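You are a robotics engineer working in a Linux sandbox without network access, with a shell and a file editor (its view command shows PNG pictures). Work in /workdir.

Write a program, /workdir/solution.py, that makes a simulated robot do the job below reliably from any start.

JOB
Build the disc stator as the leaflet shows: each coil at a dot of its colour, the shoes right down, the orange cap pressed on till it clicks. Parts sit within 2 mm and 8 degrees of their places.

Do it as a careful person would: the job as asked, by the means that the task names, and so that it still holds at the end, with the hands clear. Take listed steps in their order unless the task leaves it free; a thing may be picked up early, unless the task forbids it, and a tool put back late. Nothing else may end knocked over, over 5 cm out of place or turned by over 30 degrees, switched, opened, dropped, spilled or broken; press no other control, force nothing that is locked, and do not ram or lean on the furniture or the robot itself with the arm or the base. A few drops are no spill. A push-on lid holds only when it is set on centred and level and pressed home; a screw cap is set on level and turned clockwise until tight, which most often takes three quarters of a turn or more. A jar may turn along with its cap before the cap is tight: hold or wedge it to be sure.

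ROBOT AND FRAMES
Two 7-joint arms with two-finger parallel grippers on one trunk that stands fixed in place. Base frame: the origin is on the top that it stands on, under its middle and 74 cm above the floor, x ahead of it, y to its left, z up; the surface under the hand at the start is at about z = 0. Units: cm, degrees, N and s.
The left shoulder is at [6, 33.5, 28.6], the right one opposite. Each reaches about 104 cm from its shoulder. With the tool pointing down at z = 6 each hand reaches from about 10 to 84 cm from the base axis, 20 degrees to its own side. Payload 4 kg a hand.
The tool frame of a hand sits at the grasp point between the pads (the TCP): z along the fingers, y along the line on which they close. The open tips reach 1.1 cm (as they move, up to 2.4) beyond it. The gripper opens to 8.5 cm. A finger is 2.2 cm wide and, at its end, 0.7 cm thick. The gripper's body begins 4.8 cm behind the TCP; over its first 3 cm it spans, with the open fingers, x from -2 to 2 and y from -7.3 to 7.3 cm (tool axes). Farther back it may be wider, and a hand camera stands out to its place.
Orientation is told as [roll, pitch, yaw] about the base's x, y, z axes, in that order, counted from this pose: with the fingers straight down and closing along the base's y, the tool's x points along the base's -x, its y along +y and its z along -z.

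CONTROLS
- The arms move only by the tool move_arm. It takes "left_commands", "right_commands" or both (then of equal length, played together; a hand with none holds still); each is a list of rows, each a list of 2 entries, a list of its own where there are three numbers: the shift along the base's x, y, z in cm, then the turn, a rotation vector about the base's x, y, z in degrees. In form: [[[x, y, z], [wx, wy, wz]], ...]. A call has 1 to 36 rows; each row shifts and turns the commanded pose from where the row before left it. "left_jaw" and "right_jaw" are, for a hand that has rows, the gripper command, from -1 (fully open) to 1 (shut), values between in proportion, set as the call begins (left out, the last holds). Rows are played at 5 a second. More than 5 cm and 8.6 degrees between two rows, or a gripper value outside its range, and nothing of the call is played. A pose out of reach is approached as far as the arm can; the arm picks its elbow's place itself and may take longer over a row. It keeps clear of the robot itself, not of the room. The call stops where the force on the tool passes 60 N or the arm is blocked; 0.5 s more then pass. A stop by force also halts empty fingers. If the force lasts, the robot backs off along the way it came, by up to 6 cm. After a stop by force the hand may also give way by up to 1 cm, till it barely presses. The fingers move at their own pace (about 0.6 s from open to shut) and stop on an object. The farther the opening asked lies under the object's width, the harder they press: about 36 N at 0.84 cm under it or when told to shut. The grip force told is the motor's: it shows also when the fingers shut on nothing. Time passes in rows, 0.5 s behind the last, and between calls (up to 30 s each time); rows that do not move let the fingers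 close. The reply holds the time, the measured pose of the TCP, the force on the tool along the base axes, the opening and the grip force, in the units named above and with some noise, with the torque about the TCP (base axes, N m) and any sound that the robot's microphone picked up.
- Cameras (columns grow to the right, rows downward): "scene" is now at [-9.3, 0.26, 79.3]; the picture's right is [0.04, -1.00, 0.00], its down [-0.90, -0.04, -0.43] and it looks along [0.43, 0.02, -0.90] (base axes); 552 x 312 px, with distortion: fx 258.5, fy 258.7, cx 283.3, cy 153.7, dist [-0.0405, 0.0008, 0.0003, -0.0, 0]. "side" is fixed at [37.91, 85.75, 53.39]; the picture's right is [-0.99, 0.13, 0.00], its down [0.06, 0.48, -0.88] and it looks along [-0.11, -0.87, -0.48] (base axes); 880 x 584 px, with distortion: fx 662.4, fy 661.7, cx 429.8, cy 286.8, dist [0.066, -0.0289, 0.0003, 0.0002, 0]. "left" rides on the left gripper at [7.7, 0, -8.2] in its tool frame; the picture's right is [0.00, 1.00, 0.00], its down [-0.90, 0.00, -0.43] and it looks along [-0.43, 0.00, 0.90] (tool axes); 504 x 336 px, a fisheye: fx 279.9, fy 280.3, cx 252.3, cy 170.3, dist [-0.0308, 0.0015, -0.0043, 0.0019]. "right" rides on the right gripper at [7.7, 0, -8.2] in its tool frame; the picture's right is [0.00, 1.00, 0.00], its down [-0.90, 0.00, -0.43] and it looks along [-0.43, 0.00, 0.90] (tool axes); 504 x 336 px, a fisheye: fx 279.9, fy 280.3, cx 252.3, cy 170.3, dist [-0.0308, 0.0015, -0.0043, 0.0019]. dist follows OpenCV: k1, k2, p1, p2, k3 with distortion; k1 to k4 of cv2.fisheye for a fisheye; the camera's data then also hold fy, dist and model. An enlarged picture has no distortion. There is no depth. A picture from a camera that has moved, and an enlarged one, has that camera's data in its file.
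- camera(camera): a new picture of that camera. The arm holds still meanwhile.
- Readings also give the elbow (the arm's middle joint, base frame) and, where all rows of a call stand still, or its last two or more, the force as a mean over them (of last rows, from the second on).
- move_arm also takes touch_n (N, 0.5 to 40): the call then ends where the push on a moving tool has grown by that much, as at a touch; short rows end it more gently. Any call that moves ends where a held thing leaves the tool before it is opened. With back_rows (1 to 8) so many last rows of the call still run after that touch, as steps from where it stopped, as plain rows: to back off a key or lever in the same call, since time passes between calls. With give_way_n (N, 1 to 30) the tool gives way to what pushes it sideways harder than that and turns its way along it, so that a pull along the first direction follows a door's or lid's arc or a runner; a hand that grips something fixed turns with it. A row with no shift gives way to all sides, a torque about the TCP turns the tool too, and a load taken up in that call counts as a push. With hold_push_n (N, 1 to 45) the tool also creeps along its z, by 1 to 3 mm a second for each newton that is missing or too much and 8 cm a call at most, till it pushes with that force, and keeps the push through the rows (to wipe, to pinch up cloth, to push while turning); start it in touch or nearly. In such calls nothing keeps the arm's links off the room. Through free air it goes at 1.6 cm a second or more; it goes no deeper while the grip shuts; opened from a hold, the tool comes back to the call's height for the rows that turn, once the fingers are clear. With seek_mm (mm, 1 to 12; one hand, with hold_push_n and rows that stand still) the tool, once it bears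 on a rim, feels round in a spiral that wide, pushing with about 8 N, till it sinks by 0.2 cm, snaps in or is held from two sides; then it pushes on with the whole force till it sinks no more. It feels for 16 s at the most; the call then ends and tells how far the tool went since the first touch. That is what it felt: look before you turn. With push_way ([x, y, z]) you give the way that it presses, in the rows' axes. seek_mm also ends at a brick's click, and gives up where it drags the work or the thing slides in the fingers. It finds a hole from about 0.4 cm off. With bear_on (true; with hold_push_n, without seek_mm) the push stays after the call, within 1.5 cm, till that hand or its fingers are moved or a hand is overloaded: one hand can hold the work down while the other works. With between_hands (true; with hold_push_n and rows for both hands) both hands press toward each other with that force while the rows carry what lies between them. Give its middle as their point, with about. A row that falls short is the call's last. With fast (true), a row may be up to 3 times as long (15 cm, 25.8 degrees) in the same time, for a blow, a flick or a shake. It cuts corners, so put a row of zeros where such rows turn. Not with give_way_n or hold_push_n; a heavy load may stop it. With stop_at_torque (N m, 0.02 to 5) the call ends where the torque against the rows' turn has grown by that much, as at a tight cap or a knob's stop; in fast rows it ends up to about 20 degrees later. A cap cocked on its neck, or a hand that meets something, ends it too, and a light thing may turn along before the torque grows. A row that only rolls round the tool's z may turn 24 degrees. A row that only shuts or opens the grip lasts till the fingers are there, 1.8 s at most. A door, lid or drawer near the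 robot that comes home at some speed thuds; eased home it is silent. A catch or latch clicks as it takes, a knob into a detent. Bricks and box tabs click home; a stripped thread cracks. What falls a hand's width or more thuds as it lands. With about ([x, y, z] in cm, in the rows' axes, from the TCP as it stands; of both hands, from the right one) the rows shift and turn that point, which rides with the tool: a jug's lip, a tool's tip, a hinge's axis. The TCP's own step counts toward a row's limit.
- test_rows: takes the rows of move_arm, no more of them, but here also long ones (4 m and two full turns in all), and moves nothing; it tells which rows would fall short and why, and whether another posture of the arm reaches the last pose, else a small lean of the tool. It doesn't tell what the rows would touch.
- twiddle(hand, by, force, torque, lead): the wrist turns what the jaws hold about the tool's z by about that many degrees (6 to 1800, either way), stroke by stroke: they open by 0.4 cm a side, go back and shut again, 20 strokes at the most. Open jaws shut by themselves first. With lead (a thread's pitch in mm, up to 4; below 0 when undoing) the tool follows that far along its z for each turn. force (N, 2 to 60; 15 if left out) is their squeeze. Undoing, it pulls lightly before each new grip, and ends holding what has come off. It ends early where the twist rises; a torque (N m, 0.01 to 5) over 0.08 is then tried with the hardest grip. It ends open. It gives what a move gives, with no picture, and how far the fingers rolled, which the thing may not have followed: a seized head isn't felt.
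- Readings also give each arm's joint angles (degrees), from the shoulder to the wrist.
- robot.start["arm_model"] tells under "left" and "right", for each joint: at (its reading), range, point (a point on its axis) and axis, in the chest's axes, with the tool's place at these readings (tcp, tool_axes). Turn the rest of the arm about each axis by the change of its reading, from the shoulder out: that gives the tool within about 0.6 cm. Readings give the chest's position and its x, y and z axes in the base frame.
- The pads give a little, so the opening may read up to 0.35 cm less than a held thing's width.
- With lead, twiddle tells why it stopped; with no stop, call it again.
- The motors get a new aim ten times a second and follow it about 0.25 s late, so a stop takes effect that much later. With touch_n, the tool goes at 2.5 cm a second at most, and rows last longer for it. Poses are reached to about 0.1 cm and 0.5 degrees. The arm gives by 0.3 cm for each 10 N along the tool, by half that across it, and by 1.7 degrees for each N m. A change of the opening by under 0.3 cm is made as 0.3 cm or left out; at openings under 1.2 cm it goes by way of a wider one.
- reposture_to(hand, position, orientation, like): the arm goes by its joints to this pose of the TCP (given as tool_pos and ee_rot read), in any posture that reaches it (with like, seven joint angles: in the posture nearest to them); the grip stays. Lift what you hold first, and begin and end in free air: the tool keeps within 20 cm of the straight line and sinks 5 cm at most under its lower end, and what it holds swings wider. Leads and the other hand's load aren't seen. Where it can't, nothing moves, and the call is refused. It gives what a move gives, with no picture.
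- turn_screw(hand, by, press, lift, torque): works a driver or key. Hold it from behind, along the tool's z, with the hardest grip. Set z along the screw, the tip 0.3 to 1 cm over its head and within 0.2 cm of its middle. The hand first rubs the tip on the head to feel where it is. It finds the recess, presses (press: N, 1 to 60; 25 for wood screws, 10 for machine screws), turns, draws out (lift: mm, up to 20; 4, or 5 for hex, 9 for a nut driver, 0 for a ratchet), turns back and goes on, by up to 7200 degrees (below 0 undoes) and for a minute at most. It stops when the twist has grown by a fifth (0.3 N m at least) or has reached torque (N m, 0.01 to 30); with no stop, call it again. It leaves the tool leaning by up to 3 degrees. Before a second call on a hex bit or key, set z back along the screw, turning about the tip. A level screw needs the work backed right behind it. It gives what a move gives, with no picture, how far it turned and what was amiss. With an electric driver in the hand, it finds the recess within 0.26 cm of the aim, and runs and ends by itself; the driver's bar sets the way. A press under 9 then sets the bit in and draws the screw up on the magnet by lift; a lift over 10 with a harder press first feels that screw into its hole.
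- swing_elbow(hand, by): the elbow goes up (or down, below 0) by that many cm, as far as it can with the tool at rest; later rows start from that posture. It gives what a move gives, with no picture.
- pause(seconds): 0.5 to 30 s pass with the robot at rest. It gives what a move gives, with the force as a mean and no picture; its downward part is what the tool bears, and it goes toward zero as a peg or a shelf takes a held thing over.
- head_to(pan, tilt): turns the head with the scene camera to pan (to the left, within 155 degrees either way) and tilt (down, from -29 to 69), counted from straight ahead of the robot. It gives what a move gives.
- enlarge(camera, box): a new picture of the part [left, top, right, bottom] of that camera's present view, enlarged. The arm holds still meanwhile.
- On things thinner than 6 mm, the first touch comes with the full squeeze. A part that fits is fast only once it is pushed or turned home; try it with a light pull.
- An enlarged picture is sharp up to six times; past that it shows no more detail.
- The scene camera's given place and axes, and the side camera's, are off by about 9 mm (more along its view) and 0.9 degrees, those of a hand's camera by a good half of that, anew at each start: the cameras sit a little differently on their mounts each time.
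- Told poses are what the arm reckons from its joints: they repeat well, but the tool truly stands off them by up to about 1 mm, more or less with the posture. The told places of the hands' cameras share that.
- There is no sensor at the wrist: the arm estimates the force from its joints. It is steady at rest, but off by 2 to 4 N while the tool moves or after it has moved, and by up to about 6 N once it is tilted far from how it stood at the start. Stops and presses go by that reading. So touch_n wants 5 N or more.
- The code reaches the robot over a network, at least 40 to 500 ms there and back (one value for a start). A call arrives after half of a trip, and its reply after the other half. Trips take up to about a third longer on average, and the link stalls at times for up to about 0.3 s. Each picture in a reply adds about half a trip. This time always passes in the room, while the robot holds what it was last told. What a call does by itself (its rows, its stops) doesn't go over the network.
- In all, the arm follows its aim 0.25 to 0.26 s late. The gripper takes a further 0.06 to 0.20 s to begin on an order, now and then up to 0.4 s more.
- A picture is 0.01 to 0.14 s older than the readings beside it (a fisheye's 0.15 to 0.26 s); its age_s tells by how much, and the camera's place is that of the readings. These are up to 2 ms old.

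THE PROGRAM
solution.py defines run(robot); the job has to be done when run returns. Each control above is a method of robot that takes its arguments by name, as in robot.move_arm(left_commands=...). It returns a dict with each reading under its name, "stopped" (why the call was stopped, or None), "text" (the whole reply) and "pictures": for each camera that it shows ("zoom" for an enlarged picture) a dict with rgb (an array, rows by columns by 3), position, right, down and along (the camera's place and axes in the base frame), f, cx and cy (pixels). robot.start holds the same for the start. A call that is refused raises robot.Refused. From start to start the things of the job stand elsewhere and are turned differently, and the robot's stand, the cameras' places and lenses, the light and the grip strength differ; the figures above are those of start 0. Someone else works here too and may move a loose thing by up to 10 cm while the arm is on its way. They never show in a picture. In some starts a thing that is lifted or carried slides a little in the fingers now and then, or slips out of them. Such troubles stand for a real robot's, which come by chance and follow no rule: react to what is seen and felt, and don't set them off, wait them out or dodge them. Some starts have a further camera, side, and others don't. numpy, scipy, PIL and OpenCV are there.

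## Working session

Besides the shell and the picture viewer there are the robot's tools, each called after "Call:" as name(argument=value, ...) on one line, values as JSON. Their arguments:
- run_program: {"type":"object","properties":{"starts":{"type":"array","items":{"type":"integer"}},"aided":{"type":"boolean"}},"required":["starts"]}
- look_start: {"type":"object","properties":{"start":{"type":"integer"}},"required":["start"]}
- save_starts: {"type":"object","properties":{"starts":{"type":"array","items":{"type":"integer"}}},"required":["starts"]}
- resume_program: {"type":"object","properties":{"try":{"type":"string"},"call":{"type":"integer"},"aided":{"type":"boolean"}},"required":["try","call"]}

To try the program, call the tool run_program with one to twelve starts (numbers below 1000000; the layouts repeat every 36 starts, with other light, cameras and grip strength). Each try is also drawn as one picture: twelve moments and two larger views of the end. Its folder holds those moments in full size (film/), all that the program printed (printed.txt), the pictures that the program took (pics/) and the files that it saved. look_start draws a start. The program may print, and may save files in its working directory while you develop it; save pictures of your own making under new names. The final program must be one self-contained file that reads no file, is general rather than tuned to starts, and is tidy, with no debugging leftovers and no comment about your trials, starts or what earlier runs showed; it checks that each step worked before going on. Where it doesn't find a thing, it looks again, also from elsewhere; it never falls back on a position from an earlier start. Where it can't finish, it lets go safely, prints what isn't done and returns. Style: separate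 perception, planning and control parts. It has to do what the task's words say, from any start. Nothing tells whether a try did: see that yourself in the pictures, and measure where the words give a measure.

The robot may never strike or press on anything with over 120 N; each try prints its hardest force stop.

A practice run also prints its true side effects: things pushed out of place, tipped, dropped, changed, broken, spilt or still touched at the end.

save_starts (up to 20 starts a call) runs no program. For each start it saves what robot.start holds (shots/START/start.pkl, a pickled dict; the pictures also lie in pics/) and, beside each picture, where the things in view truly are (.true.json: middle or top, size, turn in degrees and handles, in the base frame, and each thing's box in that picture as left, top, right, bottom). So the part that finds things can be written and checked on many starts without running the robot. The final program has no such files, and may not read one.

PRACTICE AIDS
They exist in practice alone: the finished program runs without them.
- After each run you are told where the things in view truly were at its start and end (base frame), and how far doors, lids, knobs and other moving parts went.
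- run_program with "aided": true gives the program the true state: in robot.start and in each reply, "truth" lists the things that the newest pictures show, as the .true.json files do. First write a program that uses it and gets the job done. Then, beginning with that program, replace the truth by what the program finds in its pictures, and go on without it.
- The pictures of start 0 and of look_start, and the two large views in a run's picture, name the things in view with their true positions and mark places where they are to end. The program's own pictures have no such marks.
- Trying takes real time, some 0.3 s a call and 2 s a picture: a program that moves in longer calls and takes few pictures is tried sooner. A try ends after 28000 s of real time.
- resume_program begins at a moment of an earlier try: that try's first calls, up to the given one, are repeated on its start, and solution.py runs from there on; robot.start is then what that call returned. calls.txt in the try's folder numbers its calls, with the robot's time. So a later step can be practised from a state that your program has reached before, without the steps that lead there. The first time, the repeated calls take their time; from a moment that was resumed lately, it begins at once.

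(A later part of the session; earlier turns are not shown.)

```bash
cd /workdir && cat src/s3*
```

```text
# =============================================================================
# Perception: finding things
# =============================================================================

RESTING = (1.0, 1.0, 0.1, 1.5, 1.5, 10.0)       # slack of a thing on a known floor
LOOSE = (1.0, 1.0, 0.6, 6.0, 6.0, 10.0)         # slack where the floor is not sure


def matches(view, shape, centre, reach, others=(), floors=(0.0,), toppled=False, slack=RESTING):
    """Ways in which a thing of this shape may lie near a point, the best first."""
    found = []
    for floor, (kind, rotations) in itertools.product(floors, enumerate(shape.rests()[:None if toppled else 1])):
        for pose in guesses(view, shape, centre, reach, rotations, floor, 2 if kind else 3):
            thing = Thing(shape, pose)
            if painted(view, thing, others) > 0.15:
                play = (*slack[:3], 4, 4, 10) if kind else slack
                found.append(fit([view], thing, play, others, reach=0.15 * shape.radius ** 0.8))
    for thing in found:
        paint = min(1.0, painted(view, thing, others) / 0.5)
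        thing.score, thing.evidence = thing.score * paint, thing.evidence * paint
    return sorted(found, key=credit, reverse=True)


def credit(thing):
    return thing.evidence * (1.0 if thing.upright else 0.9)


def refit(view, thing, slack, others, axes):
    """A held thing's pose, also where it has slid or turned in the fingers."""
    slips = [(x, z, tilt) for x in (0, -0.4, 0.4) for z in (0, 0.4, 0.8, -0.4) for tilt in (0, -9, 9)]
    best = None
    for x, z, tilt in sorted(slips, key=lambda slip: abs(slip[0]) + abs(slip[1]) + abs(slip[2]) / 20):
        slip = make_pose(thing.middle + axes @ (x, 0, z), spin(tilt * axes[:, 1]))
        found = fit([view], Thing(thing.shape, slip @ shifted(thing.pose, -thing.middle)), slack, others, axes, 0.35)
        if best is None or found.score > best.score + 0.04:
            best = found
        if best.score > 0.62:
            break
    return best


def blobs(view, shape, centre, radius, others, count):
    """The likeliest places of a shape within radius of a point, by its paint and size alone."""
    cell = shape.radius / 6
    colours, points = view.plan_view(np.array([*centre[:2], 0.7 * shape.height]), int(radius / cell) + 8, cell)
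    signal = -np.log(colours.mean(2) + 5) if shape.paint == "plain" else likeness(colours, shape.paint)
    contrast = cv2.GaussianBlur(signal, (0, 0), 2.8) - cv2.GaussianBlur(signal, (0, 0), 6)
    peak = (contrast >= cv2.dilate(contrast, np.ones((7, 7)))) & (contrast > 0.025)
    places = points[peak][np.argsort(-contrast[peak])]
    places = places[np.linalg.norm(places[:, :2] - centre[:2], axis=1) < radius]
    return places[view.clear(places, others)][:count]


def distinct(things):
    """The things that do not overlap a better one, the best first."""
    kept = []
    for thing in sorted(things, key=lambda thing: -thing.score):
        if all(distance(thing.middle, other.middle) > 0.8 * (thing.shape.half.min() + other.shape.half.min())
               for other in kept):
            kept.append(thing)
    return kept


def sightings(view, shape, centre, radius, others=(), count=5, **how):
    """The things of a shape that a picture shows within radius of a point."""
    if shape.radius > 5:
        return distinct(matches(view, shape, centre, radius, others))
    found = [matches(view, shape, place, 0.6 * shape.radius, others, **how)[:1]
             for place in blobs(view, shape, centre, radius, others, count)]
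    return distinct(sum(found, []))


def tiles(pixels, size, zoom=3.3):
    """Overlapping boxes, each to be enlarged, that cover the given pixels of a picture."""
    box = size / zoom
    low, high = pixels.min(0), pixels.max(0)
    counts = np.ceil((high - low - box) / (0.82 * box)).astype(int) + 1
    lines = [np.clip(np.linspace(low[k], high[k] - box[k], max(1, counts[k])), 0, size[k] - box[k]) for k in (0, 1)]
    corners = [np.array(corner) for corner in itertools.product(*lines)]
    return [(*corner, *(corner + box)) for corner in corners
            if np.all((pixels > corner + 0.1 * box) & (pixels < corner + 0.9 * box), axis=1).sum() > 2]


def find_leaflet(view, nest):
    """The leaflet, which stands near the nest and faces it."""
    poses = np.array([flat_pose(*nest.pose[:2, 3], 0, yaw) @ flat_pose(away, aside) @ LEAFLET_LEAN
                      for yaw in range(0, 360, 3) for away in np.arange(12, 34, 1.5)
                      for aside in np.arange(-12, 13, 1.5)])
    points = carry(poses, LEAFLET.points)
    pixels = view.project(points)
    way = unit(view.project(carry(poses, LEAFLET.points + 0.01 * LEAFLET.tangents)) - pixels)
    columns, rows = np.clip(np.rint(pixels), 0, view.size - 1).astype(int).transpose(2, 0, 1)
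    field = cv2.GaussianBlur(edge_field(view.rgb), (0, 0), 1.2)[rows, columns]
    facing = field[..., 0] * (way[..., 1] ** 2 - way[..., 0] ** 2) - 2 * field[..., 1] * way[..., 0] * way[..., 1]
    scores = (facing * view.shows(points)).mean(1)
    found = [fit([view], Thing(LEAFLET, pose), (3, 3, 0.3, 0.7, 0.7, 5), reach=1.5)
             for pose in poses[np.argsort(-scores)[:15]]]
    return max(found, key=lambda thing: thing.score)


def dot_colours(views, yoke):
    """The colour of each tooth's dot; there are two of each."""
    dots = carry(yoke.pose, np.array([DOT_RADIUS * slot[:3, 0] + (PLATE_TOP + 0.01) * Z for slot in SLOTS]))
    votes = {colour: sum(likeness(view.colours(view.project(dots)), colour) * view.clear(dots, [yoke])
                         for view in views) for colour in COIL_COLOURS}
    return max(set(itertools.permutations(COIL_COLOURS * 2)),
               key=lambda order: sum(votes[colour][k] for k, colour in enumerate(order)))


def calibrate(views, yokes, others):
    """How a hand's camera sits off its told place, in the tool's frame, and the yoke's pose.

    Each view comes with the yoke as it was fitted in that view alone.
    """
    traces = [trace(view, yoke, others, 1.5) for view, yoke in zip(views, yokes)]
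    first = yokes[0].pose
    steps = [round(wrap(yaw_of(yoke.pose) - yaw_of(first)) / 60) * 60 for yoke in yokes]

    def unpack(x):
        return make_pose(x[:3], spin(x[3:6])), flat_pose(x[6], x[7], 0, x[8])

    def misses(x):
        mount, pose = unpack(x)
        rows = [t.misses(pose @ flat_pose(0, 0, 0, step), t.view.tool @ mount @ inverse(t.view.tool) @ t.view.told)
                * np.sqrt(t.weights) for t, step in zip(traces, steps)]
        return np.concatenate([*rows, x[:6]])

    start = [0, 0, 0, 0, 0, 0, *first[:2, 3], yaw_of(first)]
    solution = least_squares(misses, start, loss="soft_l1")
    return *unpack(solution.x), float(np.median(np.abs(solution.fun)))
```

```bash
cd /workdir && cat src/s4*
```

```text
# =============================================================================
# Planning: reach and clearance
# =============================================================================

JOINT_MARGIN = 4.0
FINGER_PLAY = 1.4       # how much wider than a part the fingers open to take it
STEEPEST = 56           # the farthest that the tool leans
STAND_OFF = 4.0         # how far short of a grasp the hand takes its last look


class Linkage:
    """The kinematics of one arm, for many poses at a time."""

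    def __init__(self, model, chest):
        self.limits = np.array(model["range"], float)
        self.axes = unit(np.array(model["axis"], float))
        self.points = np.vstack([model["point"], model["tcp"]]) + chest
        points, rotations = self.frames(-np.array([model["at"]]))
        self.points = points[0]
        self.axes = np.round([rotations[0, k] @ self.axes[k] for k in range(7)])
        self.flange = np.round(rotations[0, 6] @ np.transpose(model["tool_axes"]))
        self.signs = self.axes.sum(1)
        self.upper, self.fore, self.hand = np.diff(self.points[1::2, 2])
        self.shoulder = np.array([*self.points[0, :2], self.points[1, 2]])

    def frames(self, joints):
        """The places of the joints and the tool, and the rotations of the links."""
        points, rotations = [np.tile(self.points[0], (len(joints), 1))], [np.eye(3)]
        for k in range(7):
            rotations.append(rotations[-1] @ turn(self.axes[k], joints[:, k]))
            points.append(points[-1] + rotations[-1] @ (self.points[k + 1] - self.points[k]))
        return np.stack(points, 1), np.stack(rotations[1:], 1)

    def wrists(self, poses):
        return poses[..., :3, 3] - self.hand * poses[..., :3, 2]

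    def solve(self, poses):
        """The joint angles with the elbow up, and how far they keep from their limits."""
        wrists, joints = self.wrists(poses), np.zeros((len(poses), 7))
        aim = wrists - self.shoulder
        for _ in range(4):
            span = ((aim ** 2).sum(1) - self.upper ** 2 - self.fore ** 2) / (2 * self.upper * self.fore)
            elbow = np.arccos(np.clip(span, -1, 1))
            lift = np.arctan2(np.hypot(aim[:, 0], aim[:, 1]), aim[:, 2])
            lift -= np.arctan2(self.fore * np.sin(elbow), self.upper + self.fore * np.cos(elbow))
            joints[:, [0, 1, 3]] = np.degrees([np.arctan2(aim[:, 1], aim[:, 0]), lift, elbow]).T
            joints[:, [0, 1, 3]] *= self.signs[[0, 1, 3]]
            points, rotations = self.frames(joints)
            miss = wrists - points[:, 5]
            aim = aim + np.clip(miss, -3, 3)
        rest = np.swapaxes(rotations[:, 3], 1, 2) @ poses[:, :3, :3] @ self.flange.T
        joints[:, 4:] = self.signs[4:] * np.degrees([
            np.arctan2(rest[:, 1, 2], rest[:, 0, 2]), np.arccos(np.clip(rest[:, 2, 2], -1, 1)),
            np.arctan2(rest[:, 2, 1], -rest[:, 2, 0])]).T
        margin = np.minimum(joints - self.limits[:, 0], self.limits[:, 1] - joints)
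        margin[:, 3] = np.minimum(margin[:, 3], joints[:, 3] - 15)
        margin[:, 5] = np.minimum(margin[:, 5], joints[:, 5] - 10)
        return joints, np.where(np.linalg.norm(miss, axis=1) < 0.3, margin.min(1), -90)

    def swing(self, start, goal, rolls):
        """Poses from start to goal that go round the arm's base; rolls are the last joint's angles."""
        ends, share = np.array([start, goal]), np.linspace(0, 1, 30)
        out = (self.wrists(ends) - self.shoulder)[:, :2]
        bearings = np.degrees(np.arctan2(out[:, 1], out[:, 0]))
        own = turn(Z, -bearings) @ ends[:, :3, :3] @ turn(Z, -self.signs[6] * np.asarray(rolls))
        bearing, radius, roll, height = (np.interp(share, (0, 1), v) for v in (
            bearings, np.linalg.norm(out, axis=1), rolls, ends[:, 2, 3]))
        rotations = turn(Z, bearing) @ spin(share[:, None] * spin_of(own[1] @ own[0].T)) @ own[0]
        rotations = rotations @ turn(Z, self.signs[6] * roll)
        positions = self.shoulder + turn(Z, bearing)[:, :, 0] * radius[:, None] + self.hand * rotations[:, :, 2]
        positions[:, 2] = height
        return make_pose(positions, rotations)


@dataclass
class Block:
    """An obstacle: a box about its pose, with its upright edges rounded."""
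    pose: np.ndarray
    half: tuple
    rounding: float = 0.0
    berth: float = 0.0

    def __post_init__(self):
        self.size = np.linalg.norm(self.half) + self.berth

    def gaps(self, points):
        out = np.abs((points - self.pose[:3, 3]) @ self.pose[:3, :3]) - self.half
        level = out[..., :2] + self.rounding
        level = np.linalg.norm(np.maximum(level, 0), axis=-1) + np.minimum(level.max(-1), 0) - self.rounding
        outside = np.hypot(np.maximum(level, 0), np.maximum(out[..., 2], 0))
        return outside + np.minimum(np.maximum(level, out[..., 2]), 0) - self.berth


def column(foot, head, radius, berth=1.5):
    foot, head = np.array(foot, float), np.array(head, float)
    rotation = Rotation.align_vectors([head - foot], [Z])[0].as_matrix()
    return Block(make_pose((foot + head) / 2, rotation), (radius, radius, np.linalg.norm(head - foot) / 2),
                 radius, berth)


def blocks_of(thing):
    if thing.shape is LEAFLET:
        return [Block(thing.pose @ flat_pose(0, 0, -6), (*LEAFLET.half, 6), berth=1.5)]
    blocks = []
    for prism in thing.shape.prisms:
        centre = prism.outline.mean(0)
        frame = flat_pose(0, 0, 0, np.degrees(np.arctan2(*centre[::-1])) if np.linalg.norm(centre) > 2 else 0)
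        outline = placed(prism.outline, inverse(frame))
        half = np.ptp(outline, axis=0) / 2
        rounding = 0 if len(outline) == 4 else half.min() * (1 if np.isclose(*half) else 0.6)
        middle = flat_pose(*(outline.min(0) + half), (prism.top + prism.bottom) / 2)
        blocks.append(Block(thing.pose @ frame @ middle, (*(half + thing.doubt), (prism.top - prism.bottom) / 2),
                            rounding + thing.doubt))
    return blocks


HEAD_MOUNT = [column((0, 0, 0), (0, 0, 5.5), 5.3), column((0, 0, 0), (-9, 0, 75), 2.3),
              Block(flat_pose(2.0, 0, 9.5), (5.3, 2.5, 2.3), berth=1.5)]


def load_balls(load):
    """Balls that cover a held thing, whose pose is given in the tool's frame."""
    corners = carry(load.pose, load.shape.corners)
    return np.column_stack([corners, np.zeros(len(corners))])[::max(1, len(corners) // 30) | 1]


class Space:
    """Where one arm may go among the given things."""

    def __init__(self, linkages, hand, things, shunned=()):
        self.linkage, self.shunned = linkages[hand], shunned
        self.trunk = HEAD_MOUNT + [column(arm.shoulder * (1, 1, 0), arm.shoulder + 6 * Z, 5.0)
                                   for arm in linkages.values()]
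        self.trunk += [column(arm.shoulder, arm.shoulder + 45 * Z, 9.0) for name, arm in linkages.items()
                       if name != hand]
        self.blocks = self.trunk + [block for thing in things for block in blocks_of(thing)]

    def gaps(self, poses, balls, blocks=None):
        """How clear the balls keep in each pose, up to 4 cm: of the given blocks, or of the table and all."""
        centres = carry(poses, balls[:, :3])
        gaps = centres[..., 2] - balls[:, 3] + (4 if blocks else 0)
        for block in blocks or self.blocks:
            near = np.linalg.norm(centres - block.pose[:3, 3], axis=-1) - balls[:, 3] < block.size + 4
            if near.any():
                gaps[near] = np.minimum(gaps[near], block.gaps(centres[near]) - balls[np.nonzero(near)[1], 3])
        return np.minimum(gaps.min(-1), 4)

    def costs(self, poses, balls, least=0.03, back=0.0):
        """How awkward each pose is, with the way back from it along the tool; infinite if it can't be."""
        costs = np.zeros(len(poses))
        for failed in self.shunned:
            near = np.linalg.norm(poses[:, :3, 3] - failed[:3, 3], axis=1) < 7
            costs += near * (10 + 40 * (np.linalg.norm(spin_of(poses[:, :3, :3] @ failed[:3, :3].T), axis=1) < 25))
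        for pose in [poses] + [poses @ flat_pose(0, 0, -back * share) for share in (0.4, 1) if back]:
            margins = self.linkage.solve(pose)[1]
            costs[margins < JOINT_MARGIN] = np.inf
            open_ = np.isfinite(costs)
            gaps = self.gaps(pose[open_], balls)
            costs[open_] += np.where(gaps < least, np.inf, 0.5 * np.maximum(0, 20 - margins[open_]))
            costs[open_] += 2 * np.maximum(0, 3 - self.gaps(pose[open_], balls, self.trunk))
        return costs

    def route(self, start, roll, goal, balls):
        """A short free way for the tool, as poses; None if there is none."""
        goal_roll = self.linkage.solve(goal[None])[0][0, 6]
        at_ends = self.gaps(np.array([start, goal]), balls).min()
        arch = np.minimum(1, 1.6 * np.sin(np.linspace(0, np.pi, 30)))
        bulges = [np.zeros(3)] + [size * turn(Z, way) @ X for size in (5, 12, 22) for way in range(0, 360, 45)]
        heights = [0] + [z for z in (9, 13, 20, 28, 36, 44) if z > min(start[2, 3], goal[2, 3])]
        detours = sorted(itertools.product(heights, bulges), key=lambda way: way[0] + 2.5 * np.linalg.norm(way[1]))
        for least, (height, bulge) in itertools.product((1.2, 0.3), detours):
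            ends = [shifted(pose, Z * max(0, height - pose[2, 3])) for pose in (start, goal)]
            way = shifted(self.linkage.swing(*ends, (roll, goal_roll)), np.outer(arch, bulge))
            poses = np.concatenate([straight(start, ends[0], 4), way, straight(ends[1], goal, 4)])
            if self.gaps(poses, balls).min() > min(least, at_ends - 0.1):
                joints, margins = self.linkage.solve(poses[4:])
                if margins[3:].min() > 0 and np.abs(np.diff(joints, axis=0)).max() < 60:
                    return poses
        return None

    def viewpoint(self, point, away, like, balls):
        """A pose from which the hand's camera sees a point from about above, turned nearly as like is."""
        leans = [np.eye(3)] + [turn(turn(Z, way) @ Y, lean) for lean in (12, 24, 36, 48) for way in range(0, 360, 30)]
        rotations = (np.array(leans)[:, None] @ turn(Z, np.arange(0, 360, 20)) @ TOOL_DOWN).reshape(-1, 3, 3)
        rotations = np.concatenate([like[None, :3, :3], rotations])
        sight = turn(Y, -12) @ Z
        poses = make_pose(point - rotations @ (CAMERA + away * sight), rotations)
        line = [(*(CAMERA + length * sight), -0.7) for length in np.arange(3, away - 6, 2.0)]
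        costs = self.costs(poses, np.vstack([balls, line]), least=1.0)
        costs += np.degrees(np.arccos(np.clip(-(rotations @ sight)[:, 2], -1, 1)))
        costs += 0.15 * np.linalg.norm(spin_of(rotations @ like[:3, :3].T), axis=1)
        return poses[costs.argmin()] if np.isfinite(costs.min()) else None


def straight(start, goal, count):
    """Poses along the straight way from start to goal, without the start."""
    share = np.arange(1, count + 1)[:, None] / count
    rotations = spin(share * spin_of(goal[:3, :3] @ start[:3, :3].T)) @ start[:3, :3]
    return make_pose(start[:3, 3] + share * (goal[:3, 3] - start[:3, 3]), rotations)


# =============================================================================
# Planning: grasps
# =============================================================================

@dataclass
class Plan:
    """Take a thing with a hand in a pose, and bring it to a goal: its seat, or a better place to lie."""
    hand: str
    grasp: np.ndarray
    width: float
    goal: np.ndarray
    cost: float
    seats: bool


def fitting_grasps(thing):
    """Grasps from straight above that leave room for the fingers in the stator: poses and width."""
    shape = thing.shape
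    width = 2 * shape.grip.outline[:, 0].max()
    yaws = (90, 270) if shape.period == 360 else np.arange(0, 360, 15)
    grips = make_pose(Z * (shape.pinch + finger_reach(width)), turn(Z, yaws) @ TOOL_DOWN)
    return thing.pose @ grips, width


def leaning_grasps(thing):
    """All grasps across a thing, however it lies, as groups of: poses, width, costs."""
    shape, prism = thing.shape, thing.shape.grip
    centre = carry(thing.pose, Z[None] * (prism.top + prism.bottom) / 2)[0]
    floor = carry(thing.pose, shape.corners)[:, 2].min()
    ways = turn(Z, np.arange(0, 180, 15))[:, :, 0] @ thing.pose[:3, :3].T
    if 8 < tilt_of(thing.pose) < 172:
        ways = np.vstack([ways[np.abs(ways[:, 2]) < 0.25], unit(np.cross(thing.pose[:3, 2], Z))])
    lows = {floor + shape.pinch, floor + 0.5} if thing.upright else {floor + 0.25, floor + 0.7, floor + 1.2}
    for way in ways:
        own_way = way @ thing.pose[:3, :3]
        across = prism.outline @ own_way[:2]
        width = np.ptp(across)
        middle = centre + way * (across.max() + across.min()) / 2
        poses, costs = [], []
        for side, lean, low in itertools.product((1, -1), range(-STEEPEST, STEEPEST + 1, 7), lows):
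            closing = side * unit(way * (1, 1, 0))
            rotation = turn(closing, lean) @ np.transpose([np.cross(closing, -Z), closing, -Z])
            sine, cosine = np.sin(np.radians(abs(lean))), np.cos(np.radians(lean))
            aside = 0.5 * min(1, abs(lean) / 16) if middle[2] - low < 0.7 else 0
            depth = min(1.1, (middle[2] - low - (HALF_FINGER - aside) * sine) / cosine)
            if depth > -0.3:
                tip = middle + rotation @ (aside * np.sign(rotation[2, 0]), 0, depth)
                poses.append(make_pose(tip - finger_reach(width) * rotation[:, 2], rotation))
                costs.append(0.4 * abs(lean) + 12 * max(0, 0.6 - depth))
        skew = abs(own_way[1]) * (1.3 - abs(own_way[1])) if shape.period == 360 else 0
        if poses:
            yield np.array(poses), width, np.array(costs) + 30 * skew + 60 * abs(way[2])


def plan_fitting(space, hand, thing, seats):
    """The best way to take an upright thing straight to one of its seats, or None."""
    if not thing.upright:
        return None
    grasps, width = fitting_grasps(thing)
    balls = hand_balls(width + FINGER_PLAY)
    taking = space.costs(grasps, balls, back=STAND_OFF)
    rolls = space.linkage.solve(grasps)[0][:, 6]
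    plans = []
    for seat in seats if np.isfinite(taking).any() else ():
        setting = seat @ inverse(thing.pose) @ grasps
        joints, margins = space.linkage.solve(setting)
        costs = taking + space.costs(shifted(setting, 6 * Z), balls) + 1.5 * np.maximum(0, 20 - margins)
        costs += 0.02 * np.abs(joints[:, 6] - rolls)
        costs[margins < JOINT_MARGIN] = np.inf
        plans += [Plan(hand, grasp, width, seat, cost, True) for grasp, cost in zip(grasps, costs) if cost < np.inf]
    return min(plans, key=lambda plan: plan.cost, default=None)


def righted(thing, grasp):
    """The most upright rotation in which a grasp can set a thing down; the tool's lean and its tilt then."""
    back = -grasp[:3, 2] @ thing.pose[:3, :3]
    rotation = turn(X, 180) if thing.shape.reversible and back[2] < 0 else np.eye(3)
    back = rotation @ back
    lean = np.degrees(np.arccos(np.clip(back[2], -1, 1)))
    if lean > STEEPEST + 1:
        return spin(unit(np.cross(back, Z)) * (lean - STEEPEST)) @ rotation, STEEPEST, lean - STEEPEST
    return rotation, lean, 0.0


def plan_shifting(space, hand, thing, spots, spot_costs):
    """The best way to take a thing, however it lies, and set it down on one of the spots, upright if possible."""
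    options = []
    for grasps, width, costs in leaning_grasps(thing):
        costs = costs + space.costs(grasps, hand_balls(width + FINGER_PLAY), back=STAND_OFF)
        for cost, grasp in zip(costs[costs < np.inf], grasps[costs < np.inf]):
            rotation, lean, tilt = righted(thing, grasp)
            options.append((cost + 0.3 * lean + (40 + 2 * tilt) * (tilt > 0), grasp, width, rotation))
    best, yaws = None, turn(Z, np.arange(0, 360, 20))
    for cost, grasp, width, rotation in sorted(options, key=lambda option: option[0])[:150]:
        if best and best.cost <= cost + spot_costs.min() + 1:
            break
        goals = np.concatenate([thing.shape.lying(yaws @ rotation, *spot[:2]) for spot in spots])
        setting = goals @ inverse(thing.pose) @ grasp
        costs = cost + np.repeat(spot_costs, len(yaws))
        costs += space.costs(setting, hand_balls(width + FINGER_PLAY), least=0.1, back=STAND_OFF)
        costs += 0.02 * np.abs(space.linkage.solve(setting)[0] - space.linkage.solve(grasp[None])[0])[:, 6]
        if costs.min() < (best.cost if best else np.inf):
            best = Plan(hand, grasp, width, goals[costs.argmin()], costs.min(), False)
    return best
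```

```bash
cd /workdir && cat src/s5* src/s6*
```

```text
# =============================================================================
# Control
# =============================================================================

PARKING_HEIGHT = 41.0
HIGH_ROAD = 38.0        # above everything on the bench
TOUCH = 7.0


class Setback(Exception):
    """A step that did not work, and may be tried anew."""


class Dropped(Setback):
    def __init__(self, thing):
        super().__init__(f"the {thing.shape.name} slipped out of the fingers")
        self.thing = thing


def jaw_for(opening):
    return float(np.clip(1 - opening / 4.25, -1, 1))


def rows_along(start, poses, step, swivel=8.0):
    """Rows for move_arm that lead from start through the poses, at an even pace."""
    poses = np.concatenate([start[None], poses])
    turns = spin_of(poses[1:, :3, :3] @ np.swapaxes(poses[:-1, :3, :3], 1, 2))
    shifts = np.diff(poses[:, :3, 3], axis=0)
    lengths = np.maximum(np.linalg.norm(shifts, axis=1) / step, np.linalg.norm(turns, axis=1) / swivel)
    marks = np.concatenate([[0], np.cumsum(lengths + 1e-6)])
    at = np.linspace(0, marks[-1], max(1, int(np.ceil(marks[-1] - 0.01))) + 1)
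    k = np.clip(np.searchsorted(marks, at) - 1, 0, len(lengths) - 1)
    share = ((at - marks[k]) / np.diff(marks)[k])[:, None]
    positions, rotations = poses[k, :3, 3] + share * shifts[k], spin(share * turns[k]) @ poses[k, :3, :3]
    return np.stack([np.diff(positions, axis=0), spin_of(rotations[1:] @ np.swapaxes(rotations[:-1], 1, 2))], 1)


class Body:
    """The robot's controls, told in poses and views."""

    def __init__(self, robot):
        self.robot, self.reading = robot, dict(robot.start)
        chest = np.array(robot.start["chest position"])
        self.linkages = {hand: Linkage(robot.start["arm_model"][hand], chest) for hand in HANDS}
        self.mounts = {}        # how each hand's camera sits off its told place
        self.hand_pictures = {hand: (self.tool(hand), robot.start["pictures"][hand]) for hand in HANDS}

    def call(self, control, **arguments):
        try:
            reply = getattr(self.robot, control)(**arguments)
        except self.robot.Refused as refusal:
            raise Setback(f"{control} was refused: {refusal}") from refusal
        self.reading.update(reply)
        return reply

    def tool(self, hand):
        rotation = Rotation.from_euler("xyz", self.reading[f"{hand}_ee_rot"], degrees=True).as_matrix()
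        return make_pose(self.reading[f"{hand}_tool_pos"], rotation @ TOOL_DOWN)

    def joints(self, hand):
        return np.array(self.reading[f"{hand}_joint angles"])

    def opening(self, hand):
        return self.reading[f"{hand}_opening"]

    def play(self, hand, rows, opening=None, **options):
        """Plays rows, and tells why they stopped, if they did."""
        if opening is not None:
            options[f"{hand}_jaw"] = jaw_for(opening)
        for part in np.array_split(rows, -(-len(rows) // 36)):
            stopped = self.call("move_arm", **{f"{hand}_commands": part.tolist()}, **options)["stopped"]
            if stopped:
                return stopped
        return None

    def follow(self, hand, poses, step=4.0, settle=0, **options):
        rows = rows_along(self.tool(hand), np.reshape(poses, (-1, 4, 4)), step)
        return self.play(hand, np.concatenate([rows, np.zeros((settle, 2, 3))]), **options)

    def stay(self, hand, rows=1, **options):
        return self.play(hand, np.zeros((rows, 2, 3)), **options)

    def reposture(self, hand, pose):
        angles = Rotation.from_matrix(pose[:3, :3] @ TOOL_DOWN).as_euler("xyz", degrees=True)
        like = self.linkages[hand].solve(pose[None])[0][0]
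        self.call("reposture_to", hand=hand, position=pose[:3, 3].tolist(), orientation=angles.tolist(),
                  like=like.tolist())

    def at(self, hand, pose, within=0.6):
        tool = self.tool(hand)
        return np.linalg.norm(tool[:3, 3] - pose[:3, 3]) < within and angle_between(tool, pose) < 5 * within

    def picture(self, camera, box=None):
        if box is None:
            return self.call("camera", camera=camera)["pictures"][camera]
        return self.call("enlarge", camera=camera, box=[int(v) for v in box])["pictures"]["zoom"]

    def hand_view(self, hand, points=None, margin=0.0):
        """What a hand's camera sees, enlarged to the given points and a margin round them."""
        tool, box = self.tool(hand), None
        correction = tool @ self.mounts.get(hand, np.eye(4)) @ inverse(tool)
        if points is not None:
            first_tool, first_picture = self.hand_pictures[hand]
            whole = View(first_picture, correction @ tool @ inverse(first_tool))
            pixels = whole.project(points)
            half = max(45, np.ptp(pixels, axis=0).max() / 2 + margin * whole.scale(points.mean(0)))
            half = np.minimum(half, whole.size / 2)
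            centre = np.clip((pixels.min(0) + pixels.max(0)) / 2, half, whole.size - half)
            box = [*(centre - half), *(centre + half)]
        return View(self.picture(hand, box), correction, tool, fingers(tool, self.opening(hand)))


class Mover:
    """Moves one arm at a time over the bench, while the other is parked."""

    def __init__(self, body, bench):
        self.body, self.bench = body, bench
        self.hand = None        # the arm that is out
        self.load = None        # what it holds, in the tool's frame
        self.grip = 0.0         # the opening at which it took that
        self.shunned = {hand: [] for hand in HANDS}     # poses that did not work out

    @property
    def tool(self):
        return self.body.tool(self.hand)

    def space(self, hand, but=()):
        things = [thing for thing in self.bench.obstacles() if thing not in but]
        return Space(self.body.linkages, hand, things, self.shunned[hand])

    def give_up(self, pose, why):
        self.shunned[self.hand].append(pose)
        raise Setback(why)

    def poised(self, hand, bearing, radius, roll):
        """A pose high above the bench, with the fingers down and the last joint near an angle."""
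        linkage = self.body.linkages[hand]
        position = linkage.shoulder * (1, 1, 0) + turn(Z, bearing) @ (radius, 0, PARKING_HEIGHT)
        yaw = bearing + 180 - linkage.signs[6] * np.clip(roll, -140, 140)
        return make_pose(position, turn(Z, yaw) @ TOOL_DOWN)

    def parking_pose(self, hand):
        return self.poised(hand, 95 if hand == "left" else -95, 30, self.body.joints(hand)[6])

    def unfold(self):
        """Parks both arms from the start, with their elbows up."""
        for hand in HANDS:
            tool = self.body.tool(hand)
            self.body.follow(hand, shifted(tool, Z * max(0, PARKING_HEIGHT - tool[2, 3])))
        for hand in HANDS:
            self.body.reposture(hand, self.parking_pose(hand))

    def park(self):
        if self.hand:
            self.travel(self.parking_pose(self.hand))
        self.hand = None

    def use(self, hand):
        if hand != self.hand:
            self.park()
            self.hand = hand

    def travel(self, goal, opening=None):
        """Brings the tool to a pose, round whatever is in the way; if need be by way of a fresh posture."""
        if opening is not None and abs(opening - self.body.opening(self.hand)) < 0.3:
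            opening = None
        if not self.drive(goal, opening):
            if not self.drive(self.high_over(self.tool)):
                self.lift(max(0, HIGH_ROAD - self.tool[2, 3]), 4.0)
            self.body.reposture(self.hand, self.high_over(goal))
            self.check_load()
            if not self.drive(goal, opening):
                self.give_up(goal, "the arm did not reach its pose")

    def high_over(self, pose):
        """An easy pose high up, toward a given one."""
        linkage = self.body.linkages[self.hand]
        out = (pose[:3, 3] - linkage.shoulder) * (1, 1, 0)
        bearing = np.clip(np.degrees(np.arctan2(out[1], out[0])), *((-60, 95) if self.hand == "left" else (-95, 60)))
        return self.poised(self.hand, bearing, 38, linkage.solve(pose[None])[0][0, 6])

    def drive(self, goal, opening=None):
        """Follows a free way to a pose, and tells whether it got there."""
        body, hand = self.body, self.hand
        balls = hand_balls(max(body.opening(hand), opening or 0))
        if self.load:
            balls = np.vstack([balls, load_balls(self.load)])
        route = self.space(hand).route(self.tool, body.joints(hand)[6], goal, balls)
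        if route is None:
            return False
        body.follow(hand, route, step=3.5 if self.load else 4.8, settle=1, opening=opening)
        self.check_load()
        return body.at(hand, goal)

    def slide(self, goal, step=2.5, opening=None):
        """A short straight move through free air."""
        self.body.follow(self.hand, goal, step=step, settle=1, opening=opening)
        self.check_load()
        if not self.body.at(self.hand, goal):
            self.give_up(goal, "the arm did not reach its pose")

    def feel(self, *legs):
        """Moves through legs of (pose, step), and tells whether it touched something on the way."""
        starts = [self.tool] + [pose for pose, _ in legs]
        rows = np.concatenate([rows_along(start, pose[None], step) for start, (pose, step) in zip(starts, legs)])
        touched = self.body.play(self.hand, rows, touch_n=TOUCH)
        self.check_load()
        return touched is not None

    def back_off(self, length):
        self.body.follow(self.hand, self.tool @ flat_pose(0, 0, -length), step=1.5)

    def lift(self, height, step=1.5):
        self.body.follow(self.hand, shifted(self.tool, height * Z), step=step)
        self.check_load()

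    def take(self, thing, grasp, width):
        """Goes down round a thing from the stand-off, and shuts the fingers on it."""
        if self.feel((grasp @ flat_pose(0, 0, -2.6), 0.45), (grasp, 0.45)):
            self.back_off(STAND_OFF)
            self.give_up(grasp, f"the fingers met something on the way to the {thing.shape.name}")
        self.body.stay(self.hand, opening=max(0, width - 1.5))
        if not -0.55 < self.body.opening(self.hand) - width < 0.3:
            self.let_go(width + FINGER_PLAY)
            self.back_off(STAND_OFF)
            raise Setback(f"the fingers did not shut on the {thing.shape.name}")
        pose = inverse(self.tool) @ thing.pose
        off_centre = (inverse(grasp) @ thing.pose)[1, 3] - pose[1, 3]
        self.load, self.grip = Thing(thing.shape, shifted(pose, off_centre * Y)), self.body.opening(self.hand)

    def check_load(self):
        if self.load and self.body.opening(self.hand) < self.grip - 0.9:
            lost, self.load = Thing(self.load.shape, self.tool @ self.load.pose), None
            raise Dropped(lost)

    def let_go(self, opening):
        self.body.stay(self.hand, opening=opening)
        self.load = None


# =============================================================================
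# What is known of the bench
# =============================================================================

WORK_RADIUS = 58.0
SEAT_HEIGHTS = {DISC: PLATE_TOP, **dict.fromkeys(COILS.values(), 1.65), SHOE: TOOTH_TOP - 1.2, RING: 2.8, CAP: 4.1}


class Bench:
    def __init__(self):
        self.nest = self.yoke = self.leaflet = self.tray = None
        self.dots = None        # the colour at each tooth
        self.loose = []         # parts that lie about
        self.built = []         # parts in the stator, in the yoke's frame
        self.vacated = []       # places where parts have lain
        self.lost = []          # parts that were last seen or held here
        self.refuted = []       # sightings that a close look did not bear out

    def fixtures(self):
        return [thing for thing in (self.nest, self.yoke, self.leaflet, self.tray) if thing]

    def stator(self):
        return [Thing(part.shape, self.yoke.pose @ part.pose) for part in self.built]

    def obstacles(self):
        return self.fixtures() + self.stator() + self.loose

    def missing(self, shape):
        return NEEDED[shape] - sum(part.shape is shape for part in self.built)

    def known(self, shapes):
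        return [thing for thing in self.loose if thing.shape in shapes]

    def note(self, things, doubt):
        """Takes in sightings; each replaces what was thought to lie there."""
        for thing in distinct(things):
            if any(old.shape is thing.shape and distance(old.middle, thing.middle) < 1.5 for old in self.refuted):
                continue
            rivals = [old for old in self.loose if distance(old.middle, thing.middle) < 2.5]
            if all(old.shape is thing.shape and old.doubt >= doubt for old in rivals):
                self.loose = [old for old in self.loose if old not in rivals]
                pose = thing.levelled(self.floors(thing.shape, thing.middle))
                self.loose.append(Thing(thing.shape, pose, thing.score, doubt))

    def seats(self, shape):
        """The poses that are still open to a part, in the yoke's frame."""
        lift = flat_pose(0, 0, SEAT_HEIGHTS[shape])
        if shape.period < 360:
            return [lift @ flat_pose(0, 0, 0, 60 * k) for k in range(6)]
        taken = [part.pose for part in self.built if part.shape is shape]
        return [lift @ slot for slot, colour in zip(SLOTS, self.dots) if shape in (SHOE, COILS[colour])
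                and all(distance(slot, pose) > 1 for pose in taken)]

    def floors(self, shape, point):
        """The heights on which a part near a point may rest."""
        def outside(thing):
            return (np.abs(carry(inverse(thing.pose), point[None])[0, :2]) - thing.shape.half).max()

        if distance(point, self.yoke.pose) < 7.5:
            return PLATE_TOP, TOOTH_TOP, POST_TOP
        if outside(self.nest) < 1:
            return 0.0, NEST.height
        if self.tray and outside(self.tray) < -1.2:
            return (TRAY_FLOOR, TRAY_TOP) if shape is SHOE else (TRAY_TOP,)
        if self.tray and outside(self.tray) < 1:
            return 0.0, TRAY_FLOOR
        return (0.0,)

    def spots(self):
        """Places that are surely on the table, as they lie between the things on it."""
        places = [*self.vacated, *(thing.middle for thing in self.fixtures() + self.loose if thing.score > 0.6)]
        centre = self.yoke.pose[:3, 3]
        spots = {tuple(np.round((centre + share * (place - centre))[:2] / 2) * 2)
                 for place in places for share in (0.45, 0.6, 0.8, 1.0)}
        return np.array([(*spot, 0.0) for spot in sorted(spots)])
```

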